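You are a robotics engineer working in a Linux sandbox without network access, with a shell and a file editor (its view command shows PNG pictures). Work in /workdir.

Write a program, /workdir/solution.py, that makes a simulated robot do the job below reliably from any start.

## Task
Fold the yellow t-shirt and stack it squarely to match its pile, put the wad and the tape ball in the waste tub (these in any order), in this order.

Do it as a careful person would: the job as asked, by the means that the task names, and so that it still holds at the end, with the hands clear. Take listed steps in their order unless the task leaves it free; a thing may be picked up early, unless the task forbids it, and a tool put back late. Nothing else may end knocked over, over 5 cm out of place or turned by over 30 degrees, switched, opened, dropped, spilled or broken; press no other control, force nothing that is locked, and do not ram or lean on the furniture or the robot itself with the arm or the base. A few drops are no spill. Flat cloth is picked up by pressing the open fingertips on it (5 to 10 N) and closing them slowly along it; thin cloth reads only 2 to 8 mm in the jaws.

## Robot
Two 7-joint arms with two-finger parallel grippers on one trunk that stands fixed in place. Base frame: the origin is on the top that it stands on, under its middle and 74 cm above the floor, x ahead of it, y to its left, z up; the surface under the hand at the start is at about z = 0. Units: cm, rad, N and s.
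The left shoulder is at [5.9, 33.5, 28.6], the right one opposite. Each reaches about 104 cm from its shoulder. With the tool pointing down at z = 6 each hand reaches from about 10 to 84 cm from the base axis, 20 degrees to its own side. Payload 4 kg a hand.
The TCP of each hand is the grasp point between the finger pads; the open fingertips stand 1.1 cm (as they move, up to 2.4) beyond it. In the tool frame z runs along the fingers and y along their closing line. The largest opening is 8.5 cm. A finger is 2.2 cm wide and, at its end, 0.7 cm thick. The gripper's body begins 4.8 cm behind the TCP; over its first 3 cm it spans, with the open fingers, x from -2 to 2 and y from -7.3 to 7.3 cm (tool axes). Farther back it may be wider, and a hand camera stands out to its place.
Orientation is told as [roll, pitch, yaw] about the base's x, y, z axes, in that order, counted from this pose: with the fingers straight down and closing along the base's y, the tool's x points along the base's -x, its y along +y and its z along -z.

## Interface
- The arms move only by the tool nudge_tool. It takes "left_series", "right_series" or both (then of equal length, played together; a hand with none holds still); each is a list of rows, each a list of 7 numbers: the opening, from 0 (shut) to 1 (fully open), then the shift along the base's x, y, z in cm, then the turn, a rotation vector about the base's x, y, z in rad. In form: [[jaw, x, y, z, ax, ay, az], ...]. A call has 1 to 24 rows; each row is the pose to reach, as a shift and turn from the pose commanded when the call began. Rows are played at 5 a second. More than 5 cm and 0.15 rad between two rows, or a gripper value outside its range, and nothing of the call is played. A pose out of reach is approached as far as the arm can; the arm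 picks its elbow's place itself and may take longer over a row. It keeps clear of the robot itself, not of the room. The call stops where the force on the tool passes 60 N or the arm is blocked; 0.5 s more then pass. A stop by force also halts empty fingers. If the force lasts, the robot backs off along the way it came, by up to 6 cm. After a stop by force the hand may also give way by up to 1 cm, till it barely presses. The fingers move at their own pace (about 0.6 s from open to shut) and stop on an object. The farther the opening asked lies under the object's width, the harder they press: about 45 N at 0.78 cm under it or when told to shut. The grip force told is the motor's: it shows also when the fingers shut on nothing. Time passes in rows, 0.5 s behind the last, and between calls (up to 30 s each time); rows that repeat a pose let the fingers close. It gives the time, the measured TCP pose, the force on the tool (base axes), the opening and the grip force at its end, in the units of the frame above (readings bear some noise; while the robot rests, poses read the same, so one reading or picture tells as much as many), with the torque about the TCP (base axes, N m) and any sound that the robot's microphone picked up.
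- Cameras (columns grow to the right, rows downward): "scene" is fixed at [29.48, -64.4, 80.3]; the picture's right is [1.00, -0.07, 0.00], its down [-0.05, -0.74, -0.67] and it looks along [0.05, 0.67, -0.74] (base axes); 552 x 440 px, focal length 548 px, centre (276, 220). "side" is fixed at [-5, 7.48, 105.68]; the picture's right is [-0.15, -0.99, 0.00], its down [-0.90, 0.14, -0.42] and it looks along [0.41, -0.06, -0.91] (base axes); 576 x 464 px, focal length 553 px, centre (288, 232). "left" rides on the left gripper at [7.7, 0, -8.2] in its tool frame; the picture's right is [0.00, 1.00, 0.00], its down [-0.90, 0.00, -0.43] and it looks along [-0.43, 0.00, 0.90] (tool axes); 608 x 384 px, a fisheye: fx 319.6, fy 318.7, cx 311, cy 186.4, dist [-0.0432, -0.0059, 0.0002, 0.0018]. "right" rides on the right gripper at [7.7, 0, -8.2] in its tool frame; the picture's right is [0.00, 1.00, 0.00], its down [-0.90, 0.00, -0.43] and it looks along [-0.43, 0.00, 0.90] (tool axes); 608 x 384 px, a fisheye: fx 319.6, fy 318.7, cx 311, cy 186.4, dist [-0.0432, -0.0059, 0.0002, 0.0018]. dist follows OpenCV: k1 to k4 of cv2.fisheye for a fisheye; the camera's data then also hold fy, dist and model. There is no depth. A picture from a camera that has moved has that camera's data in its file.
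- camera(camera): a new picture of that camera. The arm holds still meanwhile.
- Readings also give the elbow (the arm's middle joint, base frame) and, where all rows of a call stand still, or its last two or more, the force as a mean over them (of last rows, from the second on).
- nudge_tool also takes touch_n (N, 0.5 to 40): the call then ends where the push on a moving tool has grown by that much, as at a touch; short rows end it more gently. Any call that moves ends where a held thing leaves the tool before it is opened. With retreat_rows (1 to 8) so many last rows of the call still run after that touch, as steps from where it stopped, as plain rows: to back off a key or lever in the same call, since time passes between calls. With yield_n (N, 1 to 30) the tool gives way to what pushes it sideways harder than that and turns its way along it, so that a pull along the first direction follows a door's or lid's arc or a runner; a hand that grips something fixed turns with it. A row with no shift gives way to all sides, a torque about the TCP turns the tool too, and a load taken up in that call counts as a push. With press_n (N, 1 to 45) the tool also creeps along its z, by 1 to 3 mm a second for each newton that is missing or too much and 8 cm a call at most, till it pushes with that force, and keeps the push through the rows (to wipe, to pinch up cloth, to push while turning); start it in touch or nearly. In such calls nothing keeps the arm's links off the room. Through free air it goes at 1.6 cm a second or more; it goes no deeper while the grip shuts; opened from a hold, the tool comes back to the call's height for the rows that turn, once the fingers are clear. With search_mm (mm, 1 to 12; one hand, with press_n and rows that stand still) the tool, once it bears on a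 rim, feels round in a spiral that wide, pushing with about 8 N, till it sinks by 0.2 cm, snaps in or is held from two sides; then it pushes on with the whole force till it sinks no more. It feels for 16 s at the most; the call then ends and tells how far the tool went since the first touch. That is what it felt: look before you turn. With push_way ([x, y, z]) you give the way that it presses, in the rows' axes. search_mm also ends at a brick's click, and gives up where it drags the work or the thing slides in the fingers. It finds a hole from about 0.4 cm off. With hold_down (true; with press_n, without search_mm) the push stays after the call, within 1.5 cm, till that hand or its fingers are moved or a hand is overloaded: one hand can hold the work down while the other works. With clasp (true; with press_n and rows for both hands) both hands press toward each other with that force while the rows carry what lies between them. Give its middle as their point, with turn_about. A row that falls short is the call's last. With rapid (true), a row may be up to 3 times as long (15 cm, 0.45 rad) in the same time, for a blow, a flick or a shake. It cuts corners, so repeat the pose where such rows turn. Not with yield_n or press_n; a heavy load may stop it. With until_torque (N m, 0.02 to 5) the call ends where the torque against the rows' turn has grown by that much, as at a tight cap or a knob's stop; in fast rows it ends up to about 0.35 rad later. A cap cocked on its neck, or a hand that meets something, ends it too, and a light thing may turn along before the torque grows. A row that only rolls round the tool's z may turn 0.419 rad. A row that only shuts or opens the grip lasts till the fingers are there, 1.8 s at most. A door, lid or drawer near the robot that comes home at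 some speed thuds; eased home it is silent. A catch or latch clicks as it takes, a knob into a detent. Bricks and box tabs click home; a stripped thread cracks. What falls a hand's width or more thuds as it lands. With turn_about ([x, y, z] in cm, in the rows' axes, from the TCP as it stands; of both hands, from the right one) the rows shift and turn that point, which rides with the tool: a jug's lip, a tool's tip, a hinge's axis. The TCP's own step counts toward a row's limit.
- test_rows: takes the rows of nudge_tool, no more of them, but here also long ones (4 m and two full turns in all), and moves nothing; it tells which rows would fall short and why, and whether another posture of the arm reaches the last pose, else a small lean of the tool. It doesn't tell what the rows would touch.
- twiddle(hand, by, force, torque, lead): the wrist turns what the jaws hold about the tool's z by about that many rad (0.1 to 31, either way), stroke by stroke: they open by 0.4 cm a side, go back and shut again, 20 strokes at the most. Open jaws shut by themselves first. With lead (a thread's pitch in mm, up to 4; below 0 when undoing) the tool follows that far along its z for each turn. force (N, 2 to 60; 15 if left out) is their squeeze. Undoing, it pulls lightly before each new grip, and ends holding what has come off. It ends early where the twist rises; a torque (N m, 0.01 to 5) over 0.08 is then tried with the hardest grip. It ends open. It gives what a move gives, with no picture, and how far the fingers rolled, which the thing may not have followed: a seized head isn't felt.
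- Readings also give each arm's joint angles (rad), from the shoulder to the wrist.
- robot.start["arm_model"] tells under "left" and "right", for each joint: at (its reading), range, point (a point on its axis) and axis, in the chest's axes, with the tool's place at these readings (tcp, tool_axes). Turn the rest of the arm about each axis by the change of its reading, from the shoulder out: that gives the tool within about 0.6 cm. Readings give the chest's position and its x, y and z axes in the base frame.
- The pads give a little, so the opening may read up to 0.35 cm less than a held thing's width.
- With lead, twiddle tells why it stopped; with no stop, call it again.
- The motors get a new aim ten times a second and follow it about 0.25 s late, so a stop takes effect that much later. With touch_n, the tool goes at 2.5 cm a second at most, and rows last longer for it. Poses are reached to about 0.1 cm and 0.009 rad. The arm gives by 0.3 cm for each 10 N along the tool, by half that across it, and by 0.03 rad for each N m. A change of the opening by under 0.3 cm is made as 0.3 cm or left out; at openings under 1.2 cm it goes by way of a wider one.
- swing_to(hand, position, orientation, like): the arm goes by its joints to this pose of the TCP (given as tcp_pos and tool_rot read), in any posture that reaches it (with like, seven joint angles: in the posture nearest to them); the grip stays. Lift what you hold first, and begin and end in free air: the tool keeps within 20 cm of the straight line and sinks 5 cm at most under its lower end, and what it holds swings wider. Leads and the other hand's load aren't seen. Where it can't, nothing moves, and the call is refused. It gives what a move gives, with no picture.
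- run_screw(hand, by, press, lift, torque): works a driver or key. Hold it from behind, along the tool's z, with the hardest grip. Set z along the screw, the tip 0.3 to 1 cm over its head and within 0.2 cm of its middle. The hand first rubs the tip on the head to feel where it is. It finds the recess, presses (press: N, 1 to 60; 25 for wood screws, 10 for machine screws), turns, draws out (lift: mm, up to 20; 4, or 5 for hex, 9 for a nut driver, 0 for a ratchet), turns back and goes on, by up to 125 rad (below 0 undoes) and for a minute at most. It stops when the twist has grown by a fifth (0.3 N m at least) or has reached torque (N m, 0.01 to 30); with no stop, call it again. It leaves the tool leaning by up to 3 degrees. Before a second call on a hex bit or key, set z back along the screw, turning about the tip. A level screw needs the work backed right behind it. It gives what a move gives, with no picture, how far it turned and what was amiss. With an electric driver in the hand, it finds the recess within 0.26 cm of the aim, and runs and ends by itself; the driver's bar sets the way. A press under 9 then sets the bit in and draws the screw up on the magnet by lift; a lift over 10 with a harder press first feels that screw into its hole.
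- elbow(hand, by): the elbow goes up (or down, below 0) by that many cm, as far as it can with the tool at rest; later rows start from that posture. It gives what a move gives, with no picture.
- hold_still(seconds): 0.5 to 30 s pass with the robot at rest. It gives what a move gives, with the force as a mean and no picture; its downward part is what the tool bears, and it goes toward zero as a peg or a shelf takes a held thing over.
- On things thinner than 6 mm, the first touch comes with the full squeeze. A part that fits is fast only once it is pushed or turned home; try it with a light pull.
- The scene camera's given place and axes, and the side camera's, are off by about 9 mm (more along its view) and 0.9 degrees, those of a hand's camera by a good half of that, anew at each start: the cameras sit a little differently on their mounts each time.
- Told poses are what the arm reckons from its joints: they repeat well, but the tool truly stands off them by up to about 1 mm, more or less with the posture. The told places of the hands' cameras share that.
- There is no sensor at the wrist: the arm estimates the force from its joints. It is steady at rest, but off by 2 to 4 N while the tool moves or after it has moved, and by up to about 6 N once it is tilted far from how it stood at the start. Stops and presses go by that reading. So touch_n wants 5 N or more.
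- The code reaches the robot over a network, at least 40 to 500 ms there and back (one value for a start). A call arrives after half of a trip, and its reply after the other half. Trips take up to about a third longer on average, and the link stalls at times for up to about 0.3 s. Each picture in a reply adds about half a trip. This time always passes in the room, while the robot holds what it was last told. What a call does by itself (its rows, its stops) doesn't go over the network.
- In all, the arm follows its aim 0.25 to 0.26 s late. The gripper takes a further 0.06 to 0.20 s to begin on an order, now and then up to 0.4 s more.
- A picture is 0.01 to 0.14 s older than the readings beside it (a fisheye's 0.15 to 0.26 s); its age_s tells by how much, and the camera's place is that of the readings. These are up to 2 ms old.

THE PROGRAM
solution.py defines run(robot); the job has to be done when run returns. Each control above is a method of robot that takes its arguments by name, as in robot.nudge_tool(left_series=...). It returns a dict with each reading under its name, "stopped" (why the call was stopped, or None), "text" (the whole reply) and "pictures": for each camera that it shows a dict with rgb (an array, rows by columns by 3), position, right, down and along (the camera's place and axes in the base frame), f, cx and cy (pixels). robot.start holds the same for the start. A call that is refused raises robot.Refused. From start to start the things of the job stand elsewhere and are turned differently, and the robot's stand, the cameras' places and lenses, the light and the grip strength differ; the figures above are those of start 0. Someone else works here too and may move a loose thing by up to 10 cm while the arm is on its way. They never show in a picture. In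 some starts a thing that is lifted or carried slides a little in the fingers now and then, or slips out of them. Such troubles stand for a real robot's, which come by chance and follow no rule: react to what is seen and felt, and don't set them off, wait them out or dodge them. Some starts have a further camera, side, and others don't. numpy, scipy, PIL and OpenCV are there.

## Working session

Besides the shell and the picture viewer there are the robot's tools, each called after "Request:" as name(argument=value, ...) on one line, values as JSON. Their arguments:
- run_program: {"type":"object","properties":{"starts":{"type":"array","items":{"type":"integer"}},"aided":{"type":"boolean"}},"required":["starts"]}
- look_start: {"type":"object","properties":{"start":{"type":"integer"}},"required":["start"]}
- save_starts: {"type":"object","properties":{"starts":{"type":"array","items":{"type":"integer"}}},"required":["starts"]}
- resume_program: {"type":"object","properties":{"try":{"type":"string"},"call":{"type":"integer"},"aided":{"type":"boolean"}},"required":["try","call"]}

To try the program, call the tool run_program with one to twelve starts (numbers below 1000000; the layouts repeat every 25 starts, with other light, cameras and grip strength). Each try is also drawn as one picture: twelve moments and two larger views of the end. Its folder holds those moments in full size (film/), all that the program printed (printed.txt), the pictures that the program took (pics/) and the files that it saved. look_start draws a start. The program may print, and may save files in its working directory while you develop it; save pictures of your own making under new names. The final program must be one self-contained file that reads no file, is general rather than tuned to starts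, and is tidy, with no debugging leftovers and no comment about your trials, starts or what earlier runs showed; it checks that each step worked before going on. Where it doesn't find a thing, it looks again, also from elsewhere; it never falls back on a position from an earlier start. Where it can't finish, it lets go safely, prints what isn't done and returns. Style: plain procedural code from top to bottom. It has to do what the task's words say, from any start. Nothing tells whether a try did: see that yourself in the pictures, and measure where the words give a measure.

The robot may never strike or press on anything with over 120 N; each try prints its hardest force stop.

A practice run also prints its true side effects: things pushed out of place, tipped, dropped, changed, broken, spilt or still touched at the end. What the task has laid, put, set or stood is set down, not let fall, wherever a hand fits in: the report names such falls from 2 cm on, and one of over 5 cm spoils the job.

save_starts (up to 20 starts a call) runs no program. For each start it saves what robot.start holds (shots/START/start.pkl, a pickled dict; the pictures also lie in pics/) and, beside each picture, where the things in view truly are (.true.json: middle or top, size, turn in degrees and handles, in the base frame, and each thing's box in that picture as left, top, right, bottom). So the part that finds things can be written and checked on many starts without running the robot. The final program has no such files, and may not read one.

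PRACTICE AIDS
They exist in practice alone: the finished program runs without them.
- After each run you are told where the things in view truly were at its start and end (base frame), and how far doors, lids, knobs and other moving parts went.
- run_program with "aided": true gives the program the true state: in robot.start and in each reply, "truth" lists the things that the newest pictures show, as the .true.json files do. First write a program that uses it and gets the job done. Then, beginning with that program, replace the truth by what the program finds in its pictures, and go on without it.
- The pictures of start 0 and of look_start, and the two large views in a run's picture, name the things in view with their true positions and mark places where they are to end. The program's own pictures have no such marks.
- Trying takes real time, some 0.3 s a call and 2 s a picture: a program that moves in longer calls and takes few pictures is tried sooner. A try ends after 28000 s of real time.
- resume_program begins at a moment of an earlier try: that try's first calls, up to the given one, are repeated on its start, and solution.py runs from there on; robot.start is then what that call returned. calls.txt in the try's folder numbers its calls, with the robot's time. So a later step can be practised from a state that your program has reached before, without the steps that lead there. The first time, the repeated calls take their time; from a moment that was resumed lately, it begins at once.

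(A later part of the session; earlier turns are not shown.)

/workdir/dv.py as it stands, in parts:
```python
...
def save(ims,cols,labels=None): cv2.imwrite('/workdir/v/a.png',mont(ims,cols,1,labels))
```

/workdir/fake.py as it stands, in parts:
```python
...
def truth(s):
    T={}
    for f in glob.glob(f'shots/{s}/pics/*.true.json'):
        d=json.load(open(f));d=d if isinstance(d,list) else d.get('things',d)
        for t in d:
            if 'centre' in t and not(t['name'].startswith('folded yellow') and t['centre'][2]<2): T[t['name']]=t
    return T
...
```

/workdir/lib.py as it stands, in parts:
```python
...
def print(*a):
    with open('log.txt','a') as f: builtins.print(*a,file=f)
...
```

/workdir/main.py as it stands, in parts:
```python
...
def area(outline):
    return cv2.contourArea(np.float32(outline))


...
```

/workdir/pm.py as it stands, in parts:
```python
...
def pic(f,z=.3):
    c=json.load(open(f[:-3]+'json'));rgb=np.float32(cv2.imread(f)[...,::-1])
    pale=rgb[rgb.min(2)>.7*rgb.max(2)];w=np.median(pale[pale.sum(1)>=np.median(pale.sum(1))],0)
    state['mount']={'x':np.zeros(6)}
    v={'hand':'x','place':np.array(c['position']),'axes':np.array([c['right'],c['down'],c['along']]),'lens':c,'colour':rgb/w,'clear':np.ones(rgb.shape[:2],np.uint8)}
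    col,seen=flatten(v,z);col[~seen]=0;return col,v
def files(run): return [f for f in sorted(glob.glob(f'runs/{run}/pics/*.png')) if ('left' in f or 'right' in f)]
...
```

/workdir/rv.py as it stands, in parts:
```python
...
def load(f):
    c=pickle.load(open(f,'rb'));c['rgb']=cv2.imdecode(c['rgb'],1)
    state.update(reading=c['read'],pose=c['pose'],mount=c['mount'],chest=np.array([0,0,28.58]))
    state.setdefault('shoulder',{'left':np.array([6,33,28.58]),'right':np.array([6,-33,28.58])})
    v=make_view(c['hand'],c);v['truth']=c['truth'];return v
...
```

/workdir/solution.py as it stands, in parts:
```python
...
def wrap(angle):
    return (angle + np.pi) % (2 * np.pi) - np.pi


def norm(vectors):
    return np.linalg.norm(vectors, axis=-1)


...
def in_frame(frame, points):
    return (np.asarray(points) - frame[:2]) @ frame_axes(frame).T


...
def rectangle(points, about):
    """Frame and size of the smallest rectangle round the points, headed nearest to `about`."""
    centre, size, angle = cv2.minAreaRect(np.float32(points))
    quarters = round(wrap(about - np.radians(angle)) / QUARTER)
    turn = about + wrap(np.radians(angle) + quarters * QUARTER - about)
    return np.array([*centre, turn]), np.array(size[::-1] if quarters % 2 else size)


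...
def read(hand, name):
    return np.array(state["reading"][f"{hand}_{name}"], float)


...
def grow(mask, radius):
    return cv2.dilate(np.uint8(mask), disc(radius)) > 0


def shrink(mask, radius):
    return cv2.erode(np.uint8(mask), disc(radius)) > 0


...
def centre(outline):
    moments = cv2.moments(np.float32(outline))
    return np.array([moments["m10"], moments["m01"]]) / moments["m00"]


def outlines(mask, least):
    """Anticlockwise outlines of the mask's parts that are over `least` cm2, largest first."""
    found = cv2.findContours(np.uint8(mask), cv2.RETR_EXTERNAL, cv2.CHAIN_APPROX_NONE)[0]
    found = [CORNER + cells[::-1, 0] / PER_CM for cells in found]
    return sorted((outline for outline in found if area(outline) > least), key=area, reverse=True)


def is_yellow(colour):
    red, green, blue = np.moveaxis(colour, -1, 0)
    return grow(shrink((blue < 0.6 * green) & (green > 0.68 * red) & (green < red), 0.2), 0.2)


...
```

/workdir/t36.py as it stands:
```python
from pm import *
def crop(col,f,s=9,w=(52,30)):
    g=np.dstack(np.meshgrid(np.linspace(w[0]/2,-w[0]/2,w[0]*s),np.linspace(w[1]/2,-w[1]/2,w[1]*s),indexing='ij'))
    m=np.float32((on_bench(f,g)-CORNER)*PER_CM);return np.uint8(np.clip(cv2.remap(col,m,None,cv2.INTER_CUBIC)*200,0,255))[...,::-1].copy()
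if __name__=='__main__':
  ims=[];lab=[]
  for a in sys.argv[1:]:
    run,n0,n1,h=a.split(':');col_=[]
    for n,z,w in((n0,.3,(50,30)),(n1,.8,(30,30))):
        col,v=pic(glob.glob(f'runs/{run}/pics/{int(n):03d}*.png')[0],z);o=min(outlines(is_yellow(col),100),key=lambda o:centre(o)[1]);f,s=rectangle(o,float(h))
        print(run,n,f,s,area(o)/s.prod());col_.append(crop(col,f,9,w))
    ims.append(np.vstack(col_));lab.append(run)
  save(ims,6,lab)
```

Request:
run_program(starts=[300,301,302,303,304,306,309,311,312,316,317,318])

```text
start 300: the program ran to its end; ended at 587 s after 145 calls; force stops 0; side effects: none; picture: runs/049_start300/film.png
truly, at the start (base frame, cm): yellow t-shirt middle [31.3, -27.7, 3.2], its own corners (two of the hem, then the upper outer ends) [[23.4, -28.6, 0.1], [30.6, -27.4, 0.1], [36.9, -37.2, 0.1], [25.3, -20.4, 0.1]], the middle of its top edge [39.8, -29.4, 0.5], 20% lying open; wad middle [47.7, 5.3, 1.8], turned 180.0 degrees; waste tub top [33.0, 42.7, 0.4], turned -90.0 degrees; tape ball middle [47.2, 31.3, 1.7], turned 174.0 degrees; returned parcel middle [67.6, 37.0, 5.0], turned -88.0 degrees; returned parcel middle [67.6, 10.0, 3.0], turned -91.0 degrees; folded yellow t-shirt middle [25.5, 18.2, 3.1], turned -92.0 degrees; waste tub middle [33.0, 42.7, 3.0], turned -90.0 degrees; returned parcel middle [67.6, -18.0, 3.8], turned -89.0 degrees; folded yellow t-shirt middle [25.3, 18.3, 1.0], turned -95.0 degrees
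truly, at the end (base frame, cm): yellow t-shirt middle [24.8, 19.0, 5.5], its own corners (two of the hem, then the upper outer ends) [[34.7, 22.2, 4.7], [33.4, 14.2, 4.9], [27.2, 13.7, 5.9], [26.5, 24.7, 5.1]], the middle of its top edge [36.2, 19.6, 4.3], 26% lying open; wad middle [33.7, 45.3, 2.2], turned 87.0 degrees; waste tub top [33.0, 42.7, 0.4], turned -90.0 degrees; tape ball middle [32.7, 40.4, 2.1], turned 77.0 degrees; waste tub middle [33.0, 42.7, 3.0], turned -90.0 degrees; folded yellow t-shirt middle [25.3, 18.6, 3.1], turned -90.0 degrees; returned parcel middle [67.6, -45.0, 2.8], turned -88.0 degrees; returned parcel middle [67.6, -18.0, 3.8], turned -89.0 degrees; folded yellow t-shirt middle [25.2, 18.5, 1.0], turned -94.0 degrees; returned parcel middle [67.6, 37.0, 5.0], turned -88.0 degrees; green shorts middle [25.0, -64.2, 4.0], its own corners (two of the hem, then the upper outer ends) [[30.7, -82.6, 3.3], [32.3, -80.8, 4.2], [40.3, -69.4, 3.3], [40.3, -70.5, 4.3]], the middle of its top edge [41.1, -51.5, 4.9], 33% lying open; folded green shorts middle [27.4, -66.9, 2.4], turned -89.0 degrees; folded green shorts middle [25.4, -67.2, 0.8], turned -91.0 degrees

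start 301: the program ran to its end; ended at 603 s after 154 calls; force stops 0; side effects: none; picture: runs/049_start301/film.png
truly, at the start (base frame, cm): yellow t-shirt middle [34.8, 1.6, 3.2], its own corners (two of the hem, then the upper outer ends) [[26.8, 1.8, 0.1], [34.1, 2.0, 0.1], [38.8, -8.7, 0.1], [30.0, 9.7, 0.1]], the middle of its top edge [42.9, -1.4, 0.5], 20% lying open; wad middle [57.2, 33.8, 1.8], turned -113.0 degrees; waste tub top [38.0, 72.7, 0.4], turned -90.0 degrees; tape ball middle [62.6, 46.0, 1.7], turned 3.0 degrees; folded yellow t-shirt middle [19.6, 51.5, 3.1], turned -81.0 degrees; folded yellow t-shirt middle [19.6, 52.4, 1.0], turned -83.0 degrees; waste tub middle [38.0, 72.7, 3.0], turned -90.0 degrees
truly, at the end (base frame, cm): yellow t-shirt middle [18.9, 51.4, 5.6], its own corners (two of the hem, then the upper outer ends) [[28.2, 55.0, 5.0], [28.2, 47.6, 4.7], [19.7, 47.5, 5.9], [19.0, 53.3, 5.8]], the middle of its top edge [30.0, 54.0, 4.3], 27% lying open; wad middle [38.7, 75.1, 2.2], turned 154.0 degrees; waste tub top [38.0, 72.7, 0.4], turned -90.0 degrees; tape ball middle [37.5, 70.6, 2.1], turned -91.0 degrees; green shorts middle [30.1, -34.2, 4.0], its own corners (two of the hem, then the upper outer ends) [[35.7, -52.6, 3.3], [37.3, -50.8, 4.2], [45.3, -39.5, 3.3], [45.3, -40.5, 4.3]], the middle of its top edge [46.1, -21.5, 4.9], 33% lying open; folded green shorts middle [32.4, -36.9, 2.4], turned -89.0 degrees; folded green shorts middle [30.5, -37.2, 0.8], turned -91.0 degrees; waste tub middle [38.0, 72.7, 3.0], turned -90.0 degrees; returned parcel middle [72.6, -42.0, 5.5], turned -91.0 degrees; folded yellow t-shirt middle [19.6, 51.5, 3.1], turned -81.0 degrees; folded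 yellow t-shirt middle [19.6, 52.4, 1.0], turned -83.0 degrees; returned parcel middle [72.6, -15.0, 2.8], turned -88.0 degrees; returned parcel middle [72.6, 67.0, 5.0], turned -88.0 degrees

start 302: the program ran to its end; ended at 1783 s after 440 calls; force stops 1, the hardest at 60 N; side effects: none; picture: runs/049_start302/film.png
truly, at the start (base frame, cm): yellow t-shirt middle [40.2, -19.0, 3.2], its own corners (two of the hem, then the upper outer ends) [[32.3, -19.1, 0.1], [39.6, -18.6, 0.1], [44.8, -29.1, 0.1], [35.0, -11.1, 0.1]], the middle of its top edge [48.5, -21.6, 0.5], 21% lying open; wad middle [53.9, 27.0, 1.8], turned 176.0 degrees; waste tub top [38.0, 52.7, 0.4], turned -90.0 degrees; tape ball middle [48.9, 39.9, 1.7], turned 150.0 degrees; folded yellow t-shirt middle [28.6, 31.7, 3.1], turned -67.0 degrees; folded yellow t-shirt middle [28.3, 31.9, 1.0], turned -70.0 degrees; waste tub middle [38.0, 52.7, 3.0], turned -90.0 degrees; returned parcel middle [72.6, 47.0, 5.0], turned -88.0 degrees
truly, at the end (base frame, cm): yellow t-shirt middle [27.9, 31.9, 5.5], its own corners (two of the hem, then the upper outer ends) [[33.7, 39.1, 4.9], [37.9, 32.3, 4.9], [30.7, 30.4, 5.9], [27.8, 39.1, 6.1]], the middle of its top edge [38.6, 36.3, 4.3], 27% lying open; wad middle [38.7, 56.0, 2.2], turned 83.0 degrees; waste tub top [38.0, 52.7, 0.4], turned -90.0 degrees; tape ball middle [37.4, 50.8, 2.1], turned 66.0 degrees; waste tub middle [38.0, 52.7, 3.0], turned -90.0 degrees; folded yellow t-shirt middle [28.6, 31.8, 3.1], turned -68.0 degrees; green shorts middle [30.0, -54.2, 4.0], its own corners (two of the hem, then the upper outer ends) [[35.7, -72.6, 3.3], [37.3, -70.8, 4.2], [45.3, -59.5, 3.3], [45.3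, -60.5, 4.3]], the middle of its top edge [46.1, -41.5, 4.9], 33% lying open; folded yellow t-shirt middle [28.3, 32.0, 1.0], turned -70.0 degrees; folded green shorts middle [32.4, -56.9, 2.4], turned -89.0 degrees; folded green shorts middle [30.4, -57.2, 0.8], turned -91.0 degrees; returned parcel middle [72.6, -35.0, 2.8], turned -88.0 degrees; returned parcel middle [72.6, -8.0, 3.8], turned -89.0 degrees; returned parcel middle [72.6, 47.0, 5.0], turned -88.0 degrees; returned parcel middle [72.6, -62.0, 5.5], turned -91.0 degrees

start 303: the program ran to its end; ended at 573 s after 145 calls; force stops 0; side effects: none; picture: runs/049_start303/film.png
truly, at the start (base frame, cm): yellow t-shirt middle [43.6, -28.7, 3.2], its own corners (two of the hem, then the upper outer ends) [[35.9, -30.6, 0.1], [42.9, -28.5, 0.1], [50.2, -37.6, 0.1], [36.8, -22.2, 0.1]], the middle of its top edge [52.3, -29.5, 0.5], 20% lying open; wad middle [47.8, 14.3, 1.8], turned 6.0 degrees; waste tub top [38.0, 42.7, 0.4], turned -90.0 degrees; tape ball middle [53.4, 29.9, 1.7], turned 92.0 degrees; folded yellow t-shirt middle [27.2, 19.1, 3.1], turned -60.0 degrees; returned parcel middle [72.6, -18.0, 3.8], turned -89.0 degrees; folded yellow t-shirt middle [26.8, 18.9, 1.0], turned -62.0 degrees; waste tub middle [38.0, 42.7, 3.0], turned -90.0 degrees; returned parcel middle [72.6, 10.0, 3.0], turned -91.0 degrees
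truly, at the end (base frame, cm): yellow t-shirt middle [26.4, 19.5, 5.4], its own corners (two of the hem, then the upper outer ends) [[32.0, 28.0, 5.3], [37.5, 17.8, 4.6], [29.1, 17.3, 5.4], [27.8, 27.8, 5.7]], the middle of its top edge [36.0, 26.1, 4.2], 29% lying open; wad middle [38.8, 45.2, 2.2], turned -92.0 degrees; waste tub top [38.0, 42.7, 0.4], turned -90.0 degrees; tape ball middle [37.7, 40.6, 2.1], turned 2.0 degrees; waste tub middle [38.0, 42.7, 3.0], turned -90.0 degrees; folded yellow t-shirt middle [27.2, 19.1, 3.1], turned -60.0 degrees; folded yellow t-shirt middle [26.8, 18.9, 1.0], turned -62.0 degrees; returned parcel middle [72.6, -45.0, 2.8], turned -88.0 degrees; returned parcel middle [72.6, -18.0, 3.8], turned -89.0 degrees; green shorts middle [30.0, -64.2, 4.0], its own corners (two of the hem, then the upper outer ends) [[35.7, -82.6, 3.3], [37.3, -80.8, 4.2], [45.3, -69.5, 3.3], [45.3, -70.5, 4.3]], the middle of its top edge [46.1, -51.5, 4.9], 33% lying open; returned parcel middle [72.6, 37.0, 5.0], turned -88.0 degrees; folded green shorts middle [32.4, -66.9, 2.4], turned -89.0 degrees; folded green shorts middle [30.4, -67.2, 0.8], turned -91.0 degrees

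start 304: the program ran to its end; ended at 629 s after 150 calls; force stops 0; side effects: none; picture: runs/049_start304/film.png
truly, at the start (base frame, cm): yellow t-shirt middle [42.6, -10.1, 3.2], its own corners (two of the hem, then the upper outer ends) [[34.7, -10.6, 0.1], [41.9, -9.7, 0.1], [47.6, -20.0, 0.1], [37.1, -2.4, 0.1]], the middle of its top edge [51.0, -12.3, 0.5], 21% lying open; wad middle [61.4, 28.4, 1.8], turned 40.0 degrees; waste tub top [38.0, 62.7, 0.4], turned -90.0 degrees; tape ball middle [56.5, 42.0, 1.7], turned 7.0 degrees; waste tub middle [38.0, 62.7, 3.0], turned -90.0 degrees; folded yellow t-shirt middle [28.2, 36.9, 3.1], turned -64.0 degrees; returned parcel middle [72.6, 57.0, 5.0], turned -88.0 degrees; folded yellow t-shirt middle [27.9, 36.9, 1.0], turned -67.0 degrees
truly, at the end (base frame, cm): yellow t-shirt middle [27.3, 37.0, 5.5], its own corners (two of the hem, then the upper outer ends) [[33.7, 44.6, 4.6], [34.9, 36.6, 5.8], [30.6, 34.1, 5.7], [26.9, 41.3, 6.0]], the middle of its top edge [37.9, 42.9, 4.2], 27% lying open; wad middle [38.5, 65.6, 2.2], turned -58.0 degrees; waste tub top [38.0, 62.7, 0.4], turned -90.0 degrees; tape ball middle [37.7, 60.5, 2.1], turned -84.0 degrees; green shorts middle [30.0, -44.2, 4.0], its own corners (two of the hem, then the upper outer ends) [[35.7, -62.6, 3.3], [37.3, -60.8, 4.2], [45.3, -49.5, 3.3], [45.3, -50.5, 4.3]], the middle of its top edge [46.1, -31.5, 4.9], 33% lying open; folded green shorts middle [32.4, -46.9, 2.4], turned -89.0 degrees; waste tub middle [38.0, 62.7, 3.0], turned -90.0 degrees; folded green shorts middle [30.4, -47.2, 0.8], turned -91.0 degrees; folded yellow t-shirt middle [28.2, 36.9, 3.1], turned -64.0 degrees;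 folded yellow t-shirt middle [27.9, 36.9, 1.0], turned -67.0 degrees; returned parcel middle [72.6, -25.0, 2.8], turned -88.0 degrees; returned parcel middle [72.6, -52.0, 5.5], turned -91.0 degrees; returned parcel middle [72.6, 57.0, 5.0], turned -88.0 degrees

start 306: the program ran to its end; ended at 624 s after 147 calls; force stops 0; side effects: none; picture: runs/049_start306/film.png
truly, at the start (base frame, cm): yellow t-shirt middle [40.8, 0.6, 3.2], its own corners (two of the hem, then the upper outer ends) [[33.0, -0.5, 0.1], [40.1, 0.9, 0.1], [46.7, -8.7, 0.1], [34.6, 7.8, 0.1]], the middle of its top edge [49.4, -0.8, 0.5], 21% lying open; wad middle [53.5, 67.0, 1.8], turned -127.0 degrees; waste tub top [38.0, 72.7, 0.4], turned -90.0 degrees; tape ball middle [47.8, 34.6, 1.7], turned 78.0 degrees; waste tub middle [38.0, 72.7, 3.0], turned -90.0 degrees; folded yellow t-shirt middle [27.6, 42.7, 3.1], turned -95.0 degrees; folded yellow t-shirt middle [27.5, 42.6, 1.0], turned -98.0 degrees; returned parcel middle [72.6, 67.0, 5.0], turned -88.0 degrees; returned parcel middle [72.6, 40.0, 3.0], turned -91.0 degrees
truly, at the end (base frame, cm): yellow t-shirt middle [27.9, 43.0, 5.5], its own corners (two of the hem, then the upper outer ends) [[37.6, 47.0, 4.8], [35.3, 35.5, 5.1], [29.6, 39.4, 5.2], [28.7, 46.5, 5.9]], the middle of its top edge [39.2, 42.2, 3.9], 27% lying open; wad middle [38.5, 75.9, 2.2], turned 144.0 degrees; waste tub top [38.1, 72.7, 0.4], turned -90.0 degrees; tape ball middle [37.9, 70.7, 2.1], turned -12.0 degrees; green shorts middle [30.1, -34.2, 4.0], its own corners (two of the hem, then the upper outer ends) [[35.7, -52.6, 3.3], [37.3, -50.8, 4.2], [45.3, -39.5, 3.3], [45.3, -40.5, 4.3]], the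 middle of its top edge [46.1, -21.5, 4.9], 33% lying open; folded green shorts middle [32.4, -36.9, 2.4], turned -89.0 degrees; folded green shorts middle [30.5, -37.2, 0.8], turned -91.0 degrees; waste tub middle [38.1, 72.7, 3.0], turned -90.0 degrees; returned parcel middle [72.6, -42.0, 5.5], turned -91.0 degrees; folded yellow t-shirt middle [27.6, 42.7, 3.1], turned -95.0 degrees; folded yellow t-shirt middle [27.5, 42.6, 1.0], turned -98.0 degrees; returned parcel middle [72.6, -15.0, 2.8], turned -88.0 degrees; returned parcel middle [72.6, 67.0, 5.0], turned -88.0 degrees

start 309: the program ran to its end; ended at 557 s after 143 calls; force stops 0; side effects: none; picture: runs/049_start309/film.png
truly, at the start (base frame, cm): yellow t-shirt middle [34.2, -27.6, 3.2], its own corners (two of the hem, then the upper outer ends) [[26.3, -28.5, 0.1], [33.5, -27.3, 0.1], [39.7, -37.2, 0.1], [28.3, -20.2, 0.1]], the middle of its top edge [42.7, -29.4, 0.5], 20% lying open; wad middle [45.9, 29.9, 1.8], turned 127.0 degrees; waste tub top [38.0, 42.7, 0.4], turned -90.0 degrees; tape ball middle [44.7, 20.7, 1.7], turned -145.0 degrees; folded yellow t-shirt middle [22.0, 13.5, 3.1], turned -106.0 degrees; waste tub middle [38.0, 42.7, 3.0], turned -90.0 degrees; folded yellow t-shirt middle [21.8, 13.9, 1.0], turned -109.0 degrees; returned parcel middle [72.6, 37.0, 5.0], turned -88.0 degrees; returned parcel middle [72.6, 10.0, 3.0], turned -91.0 degrees
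truly, at the end (base frame, cm): yellow t-shirt middle [21.3, 14.0, 5.5], its own corners (two of the hem, then the upper outer ends) [[30.1, 16.5, 4.7], [25.4, 7.3, 5.2], [22.2, 9.8, 5.5], [23.7, 16.0, 5.8]], the middle of its top edge [33.1, 9.6, 3.8], 29% lying open; wad middle [38.7, 45.3, 2.2], turned 38.0 degrees; waste tub top [38.0, 42.7, 0.4], turned -90.0 degrees; tape ball middle [37.6, 40.5, 2.1], turned 126.0 degrees; waste tub middle [38.0, 42.7, 3.0], turned -90.0 degrees; returned parcel middle [72.6, -45.0, 2.8], turned -88.0 degrees; returned parcel middle [72.6, -18.0, 3.8], turned -89.0 degrees; folded yellow t-shirt middle [22.0, 13.5, 3.1], turned -106.0 degrees; green shorts middle [30.0, -64.2, 4.0], its own corners (two of the hem, then the upper outer ends) [[35.7, -82.6, 3.3], [37.3, -80.8, 4.2], [45.3, -69.5, 3.3], [45.3, -70.5, 4.3]], the middle of its top edge [46.1, -51.5, 4.9], 33% lying open; folded yellow t-shirt middle [21.8, 13.9, 1.0], turned -109.0 degrees; returned parcel middle [72.6, 37.0, 5.0], turned -88.0 degrees; folded green shorts middle [32.4, -66.9, 2.4], turned -89.0 degrees; folded green shorts middle [30.4, -67.2, 0.8], turned -91.0 degrees

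start 311: the program ran to its end; ended at 603 s after 148 calls; force stops 0; side effects: none; picture: runs/049_start311/film.png
truly, at the start (base frame, cm): yellow t-shirt middle [39.0, -19.1, 3.2], its own corners (two of the hem, then the upper outer ends) [[31.2, -20.5, 0.1], [38.3, -18.8, 0.1], [45.1, -28.2, 0.1], [32.5, -12.1, 0.1]], the middle of its top edge [47.6, -20.2, 0.5], 21% lying open; wad middle [56.7, 39.1, 1.8], turned 158.0 degrees; waste tub top [38.0, 52.7, 0.4], turned -90.0 degrees; tape ball middle [47.0, 23.1, 1.7], turned 85.0 degrees; waste tub middle [38.0, 52.7, 3.0], turned -90.0 degrees; folded yellow t-shirt middle [25.5, 25.7, 3.1], turned -85.0 degrees; returned parcel middle [72.6, 47.0, 5.0], turned -88.0 degrees; folded yellow t-shirt middle [25.6, 26.3, 1.0], turned -88.0 degrees; returned parcel middle [72.6, -8.0, 3.8], turned -89.0 degrees; returned parcel middle [72.6, 20.0, 3.0], turned -91.0 degrees
truly, at the end (base frame, cm): yellow t-shirt middle [24.6, 25.6, 5.6], its own corners (two of the hem, then the upper outer ends) [[33.0, 29.4, 4.8], [32.3, 21.1, 4.7], [26.7, 21.7, 6.2], [27.0, 31.2, 6.2]], the middle of its top edge [36.3, 28.5, 4.3], 28% lying open; wad middle [38.3, 55.5, 2.2], turned 71.0 degrees; waste tub top [38.0, 52.7, 0.4], turned -90.0 degrees; tape ball middle [37.6, 50.5, 2.1], turned -5.0 degrees; waste tub middle [38.0, 52.7, 3.0], turned -90.0 degrees; green shorts middle [30.0, -54.2, 4.0], its own corners (two of the hem, then the upper outer ends) [[35.7, -72.6, 3.3], [37.3, -70.8, 4.2], [45.3, -59.5, 3.3], [45.3, -60.5, 4.3]], the middle of its top edge [46.1, -41.5, 4.9], 33% lying open; folded green shorts middle [32.4, -56.9, 2.4], turned -89.0 degrees; folded green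 shorts middle [30.4, -57.2, 0.8], turned -91.0 degrees; folded yellow t-shirt middle [25.5, 25.7, 3.1], turned -85.0 degrees; returned parcel middle [72.6, -35.0, 2.8], turned -88.0 degrees; folded yellow t-shirt middle [25.6, 26.3, 1.0], turned -88.0 degrees; returned parcel middle [72.6, -8.0, 3.8], turned -89.0 degrees; returned parcel middle [72.6, 47.0, 5.0], turned -88.0 degrees; returned parcel middle [72.6, -62.0, 5.5], turned -91.0 degrees

start 312: the program ran to its end; ended at 781 s after 192 calls; force stops 0; side effects: none; picture: runs/049_start312/film.png
truly, at the start (base frame, cm): yellow t-shirt middle [9.7, -13.9, 3.2], its own corners (two of the hem, then the upper outer ends) [[4.0, -8.3, 0.1], [9.5, -13.1, 0.1], [5.7, -24.2, 0.1], [11.7, -4.6, 0.1]], the middle of its top edge [13.6, -21.6, 0.5], 21% lying open; wad middle [44.6, 10.9, 1.8], turned 140.0 degrees; waste tub top [57.1, 38.7, 0.4], turned -135.0 degrees; tape ball middle [56.5, 21.5, 1.7], turned 14.0 degrees; folded yellow t-shirt middle [33.3, 32.7, 3.1], turned -111.0 degrees; waste tub middle [57.1, 38.7, 3.0], turned -135.0 degrees; folded yellow t-shirt middle [33.2, 33.0, 1.0], turned -113.0 degrees; returned parcel middle [58.4, -8.9, 3.0], turned -136.0 degrees; returned parcel middle [38.6, -28.7, 3.8], turned -134.0 degrees
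truly, at the end (base frame, cm): yellow t-shirt middle [32.9, 32.6, 5.4], its own corners (two of the hem, then the upper outer ends) [[44.4, 34.1, 4.8], [38.1, 24.4, 4.8], [35.9, 27.5, 5.4], [36.0, 37.4, 6.0]], the middle of its top edge [44.3, 29.6, 4.2], 29% lying open; wad middle [59.8, 40.3, 2.2], turned 41.0 degrees; waste tub top [57.1, 38.7, 0.4], turned -135.0 degrees; tape ball middle [55.7, 37.2, 2.1], turned -77.0 degrees; returned parcel middle [38.6, -28.7, 3.8], turned -134.0 degrees; waste tub middle [57.1, 38.7, 3.0], turned -135.0 degrees; returned parcel middle [58.4, -8.9, 3.0], turned -136.0 degrees; folded yellow t-shirt middle [33.3, 32.7, 3.1], turned -111.0 degrees; folded yellow t-shirt middle [33.2, 33.0, 1.0], turned -113.0 degrees; returned parcel middle [77.5, 10.2, 5.0], turned -133.0 degrees; returned parcel middle [19.5, -47.8, 2.8], turned -133.0 degrees

start 316: the program ran to its end; ended at 576 s after 145 calls; force stops 0; side effects: none; picture: runs/049_start316/film.png
truly, at the start (base frame, cm): yellow t-shirt middle [34.4, -34.3, 3.2], its own corners (two of the hem, then the upper outer ends) [[26.5, -35.2, 0.1], [33.7, -34.0, 0.1], [40.0, -43.8, 0.1], [28.4, -26.9, 0.1]], the middle of its top edge [42.9, -36.0, 0.5], 20% lying open; wad middle [52.4, 2.5, 1.8], turned 148.0 degrees; waste tub top [33.0, 37.7, 0.4], turned -90.0 degrees; tape ball middle [55.0, 20.8, 1.7], turned 157.0 degrees; folded yellow t-shirt middle [27.5, 16.7, 3.1], turned -113.0 degrees; folded yellow t-shirt middle [27.3, 17.5, 1.0], turned -115.0 degrees; waste tub middle [33.0, 37.7, 3.0], turned -90.0 degrees; returned parcel middle [67.6, -23.0, 3.8], turned -89.0 degrees; returned parcel middle [67.6, 32.0, 5.0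], turned -88.0 degrees; returned parcel middle [67.6, 5.0, 3.0], turned -91.0 degrees; returned parcel middle [67.6, -50.0, 2.8], turned -88.0 degrees
truly, at the end (base frame, cm): yellow t-shirt middle [27.2, 17.6, 5.5], its own corners (two of the hem, then the upper outer ends) [[38.4, 20.9, 4.6], [32.4, 10.9, 4.5], [26.6, 14.3, 4.9], [33.5, 21.2, 6.1]], the middle of its top edge [37.7, 11.9, 4.3], 29% lying open; wad middle [33.5, 40.7, 2.2], turned 62.0 degrees; waste tub top [33.0, 37.7, 0.4], turned -90.0 degrees; tape ball middle [32.6, 35.8, 2.1], turned 66.0 degrees; waste tub middle [33.0, 37.7, 3.0], turned -90.0 degrees; returned parcel middle [67.6, -23.0, 3.8], turned -89.0 degrees; folded yellow t-shirt middle [27.5, 16.7, 3.1], turned -113.0 degrees; folded yellow t-shirt middle [27.3, 17.5, 1.0], turned -115.0 degrees; returned parcel middle [67.6, -50.0, 2.8], turned -88.0 degrees; green shorts middle [25.0, -69.2, 4.0], its own corners (two of the hem, then the upper outer ends) [[30.7, -87.6, 3.3], [32.3, -85.8, 4.2], [40.3, -74.4, 3.3], [40.3, -75.5, 4.3]], the middle of its top edge [41.1, -56.5, 4.9], 33% lying open

start 317: the program ran to its end; ended at 598 s after 149 calls; force stops 0; side effects: none; picture: runs/049_start317/film.png
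truly, at the start (base frame, cm): yellow t-shirt middle [38.9, 2.3, 3.2], its own corners (two of the hem, then the upper outer ends) [[31.1, 1.4, 0.1], [38.3, 2.6, 0.1], [44.5, -7.2, 0.1], [33.0, 9.7, 0.1]], the middle of its top edge [47.4, 0.6, 0.5], 21% lying open; wad middle [53.1, 42.5, 1.8], turned -54.0 degrees; waste tub top [38.0, 72.7, 0.4], turned -90.0 degrees; tape ball middle [49.3, 54.5, 1.7], turned -84.0 degrees; folded yellow t-shirt middle [21.3, 52.1, 3.1], turned -84.0 degrees; folded yellow t-shirt middle [21.3, 52.8, 1.0], turned -87.0 degrees; waste tub middle [38.0, 72.7, 3.0], turned -90.0 degrees
truly, at the end (base frame, cm): yellow t-shirt middle [20.7, 52.3, 5.6], its own corners (two of the hem, then the upper outer ends) [[30.3, 56.7, 4.6], [28.7, 49.1, 4.9], [21.7, 50.9, 6.1], [21.3, 56.8, 5.6]], the middle of its top edge [32.3, 54.1, 4.3], 27% lying open; wad middle [38.3, 75.7, 2.2], turned -146.0 degrees; waste tub top [38.0, 72.7, 0.4], turned -90.0 degrees; tape ball middle [37.6, 70.8, 2.1], turned -171.0 degrees; green shorts middle [30.1, -34.2, 4.0], its own corners (two of the hem, then the upper outer ends) [[35.7, -52.6, 3.3], [37.3, -50.8, 4.2], [45.3, -39.5, 3.3], [45.3, -40.5, 4.3]], the middle of its top edge [46.1, -21.5, 4.9], 33% lying open; folded green shorts middle [32.4, -36.9, 2.4], turned -89.0 degrees; folded green shorts middle [30.5, -37.2, 0.8], turned -91.0 degrees; waste tub middle [38.0, 72.7, 3.0], turned -90.0 degrees; folded yellow t-shirt middle [21.3, 52.1, 3.1], turned -84.0 degrees; returned parcel middle [72.6, -42.0, 5.5], turned -91.0 degrees; folded yellow t-shirt middle [21.3, 52.8, 1.0], turned -87.0 degrees; returned parcel middle [72.6, -15.0, 2.8], turned -88.0 degrees; returned parcel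 middle [72.6, 67.0, 5.0], turned -88.0 degrees

start 318: the program ran to its end; ended at 702 s after 183 calls; force stops 0; side effects: none; picture: runs/049_start318/film.png
truly, at the start (base frame, cm): yellow t-shirt middle [9.1, -13.4, 3.2], its own corners (two of the hem, then the upper outer ends) [[3.3, -8.0, 0.1], [8.9, -12.7, 0.1], [5.2, -23.8, 0.1], [11.0, -4.2, 0.1]], the middle of its top edge [13.2, -21.1, 0.5], 20% lying open; wad middle [47.8, 20.5, 1.8], turned 116.0 degrees; waste tub top [57.1, 38.7, 0.4], turned -135.0 degrees; tape ball middle [58.5, 10.4, 1.7], turned -163.0 degrees; folded yellow t-shirt middle [30.6, 34.5, 3.1], turned -118.0 degrees; waste tub middle [57.1, 38.7, 3.0], turned -135.0 degrees; folded yellow t-shirt middle [31.0, 35.2, 1.0], turned -120.0 degrees; returned parcel middle [58.4, -8.9, 3.0], turned -136.0 degrees; returned parcel middle [38.6, -28.7, 3.8], turned -134.0 degrees; returned parcel middle [77.5, 10.2, 5.0], turned -133.0 degrees
truly, at the end (base frame, cm): yellow t-shirt middle [30.1, 35.0, 5.6], its own corners (two of the hem, then the upper outer ends) [[40.1, 33.2, 4.7], [34.0, 26.3, 4.7], [29.8, 29.6, 5.4], [33.7, 37.4, 5.3]], the middle of its top edge [40.1, 28.4, 4.2], 28% lying open; wad middle [59.7, 40.2, 2.2], turned 29.0 degrees; waste tub top [57.1, 38.7, 0.4], turned -135.0 degrees; tape ball middle [55.4, 37.7, 2.1], turned 106.0 degrees; returned parcel middle [38.6, -28.7, 3.8], turned -134.0 degrees; waste tub middle [57.1, 38.7, 3.0], turned -135.0 degrees; returned parcel middle [58.4, -8.9, 3.0], turned -136.0 degrees; folded yellow t-shirt middle [30.6, 34.5, 3.1], turned -118.0 degrees; folded yellow t-shirt middle [31.0, 35.2, 1.0], turned -120.0 degrees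; returned parcel middle [77.5, 10.2, 5.0], turned -133.0 degrees; returned parcel middle [19.5, -47.8, 2.8], turned -133.0 degrees
```

```bash
cd /workdir && mkdir -p bak/r049 && cp p?.py solution.py bak/r049/ && cat > t47.py <<'E'
"""t47.py NNN: the last look at the pile of each unaided run, against the pile's true place"""
from t36 import *
from fake import truth
ims=[];lab=[]
for r in sys.argv[1:]:
  for d in sorted(glob.glob(f'runs/{r}*')):
    run=d[5:];n=int(run[9:])%25;T=truth(n)['folded yellow t-shirt'];tp=np.r_[T['centre'][:2],wrap(np.radians(T['yaw']+90))]
    best=None
    for f in files(run)[::-1][:16]:
        c=json.load(open(f[:-3]+'json'));p,a=np.array(c['position']),np.array(c['along'])
        if p[2]>39 and norm(p[:2]-tp[:2])<17: best=f;break
    if best is None: print(run,'none');continue
    col,v=pic(best,5);im=crop(col,tp,10,(30,30))
    o=min(outlines(shrink(grow(is_yellow(col),.4),.4),100),key=lambda o:norm(centre(o)-tp[:2]));P=in_frame(tp,o)
    print(run,best.split('/')[-1],'beyond edges',(-P.min(0)-[11.45,9.45]).round(1),(P.max(0)-[11.45,9.45]).round(1),'cam',in_frame(tp,v['place'][:2]).round(),open(d+'/printed.txt').read().strip())
    for k,c in ((0,(0,0,255)),(2.5,(255,0,0))):
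        a=np.array([9.45+k,11.45+k]);cv2.rectangle(im,tuple(np.int32((15-a)*10).tolist()),tuple(np.int32((15+a)*10).tolist()),c,1)
    ims.append(im);lab.append(run)
save(ims,4,lab)
E
python t47.py 049
```

```text
049_start300 140_left.png beyond edges [-0.  -0.7] [0.2 0.5] cam [-0.  0.] 
049_start301 152_left.png beyond edges [0.3 0.1] [-0.5 -0.7] cam [-0.  0.] 
049_start302 455_right.png beyond edges [-0.  -0.4] [0.7 0.5] cam [-10.  -8.] 
049_start303 141_left.png beyond edges [0.5 0. ] [-0.   1.1] cam [-11.   3.] 
049_start304 147_left.png beyond edges [-0.7 -1. ] [1.1 0.2] cam [ 3. 10.] 
049_start306 144_left.png beyond edges [-0.2 -0.5] [-0.2  0.4] cam [ -3. -10.] 
049_start309 139_left.png beyond edges [ 0.3 -1. ] [0.1 0.7] cam [-0.  0.] 
049_start311 144_left.png beyond edges [ 0.4 -0.3] [0.4 0.1] cam [-4. 10.] 
049_start312 183_left.png beyond edges [-0.5  0.9] [1.3 0.1] cam [-3. 10.] 
049_start316 140_left.png beyond edges [ 0.5 -0.9] [0.6 2. ] cam [ -3. -10.] 
049_start317 145_left.png beyond edges [ 0.6 -0.5] [ 0.3 -0.2] cam [-0.  0.] 
049_start318 177_left.png beyond edges [-0.5 -0.2] [0.5 0.4] cam [ -2. -10.] 
```

View /workdir/v/a.png

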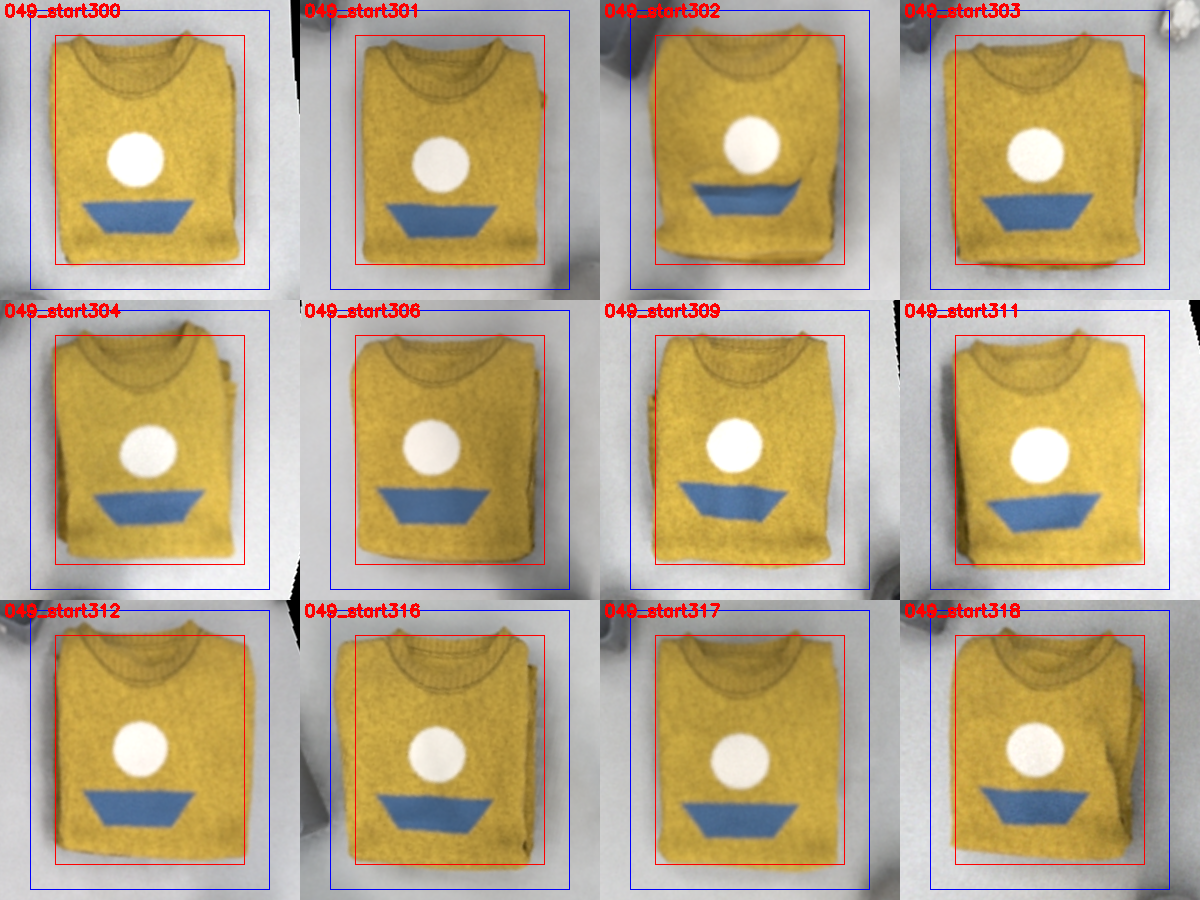

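```bash
cd /workdir && ls runs/049_start302/pics/*.png | wc -l; grep -i 'stop\|force' runs/049_start302/calls.txt | head; python pm.py 049_start302 6 35 7
```

```text
50
```

View /workdir/v/a.png

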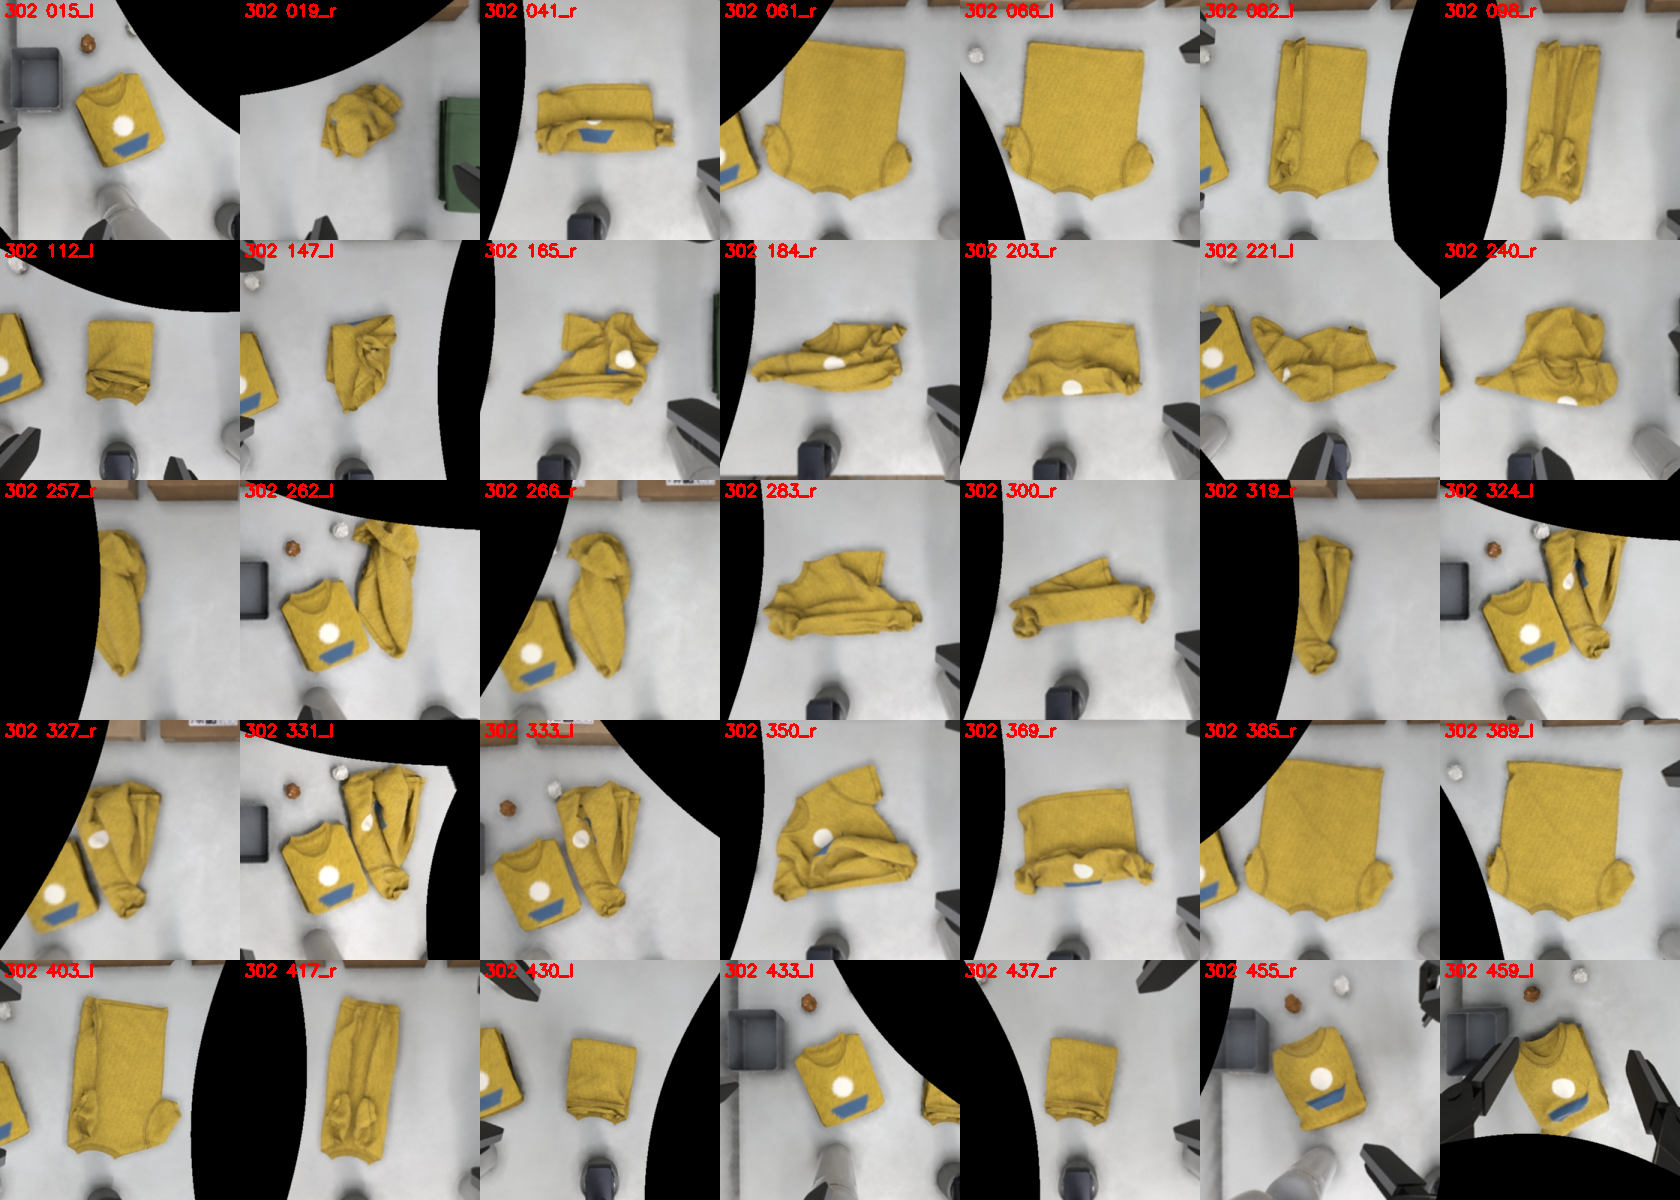

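```bash
cd /workdir && python - <<'E'
from t36 import *
ims=[]
run='049_start302'
col,v=pic(glob.glob(f'runs/{run}/pics/015*.png')[0],3.2);o=min(outlines(is_yellow(col),100),key=lambda o:-centre(o)[1]);print('pile',rectangle(o,.4))
for n,z,w,s in((98,.3,(50,30),9),(112,.8,(30,30),15),(430,.8,(30,30),15)):
    col,v=pic(glob.glob(f'runs/{run}/pics/{n:03d}*.png')[0],z);o=min(outlines(shrink(grow(is_yellow(col),.4),.4),100),key=lambda o:centre(o)[1]);f,sz=rectangle(o,0)
    print(n,f,sz,area(o)/(sz[0]-1));ims.append(crop(col,f,s,w))
save(ims,3)
E
cp v/a.png v/b.png; python pm.py 049_start312,049_start318 6 14 7
```

```text
pile (array([27.71, 32.35,  0.41]), array([21.93, 18.13]))
98 [37.38 -1.18 -0.13] [44.23 17.64] 16.71037674919255
112 [26.33 -0.1  -0.05] [22.84 17.83] 16.54082982208719
430 [26.04  0.49 -0.12] [22.33 18.12] 16.92866103476234
```

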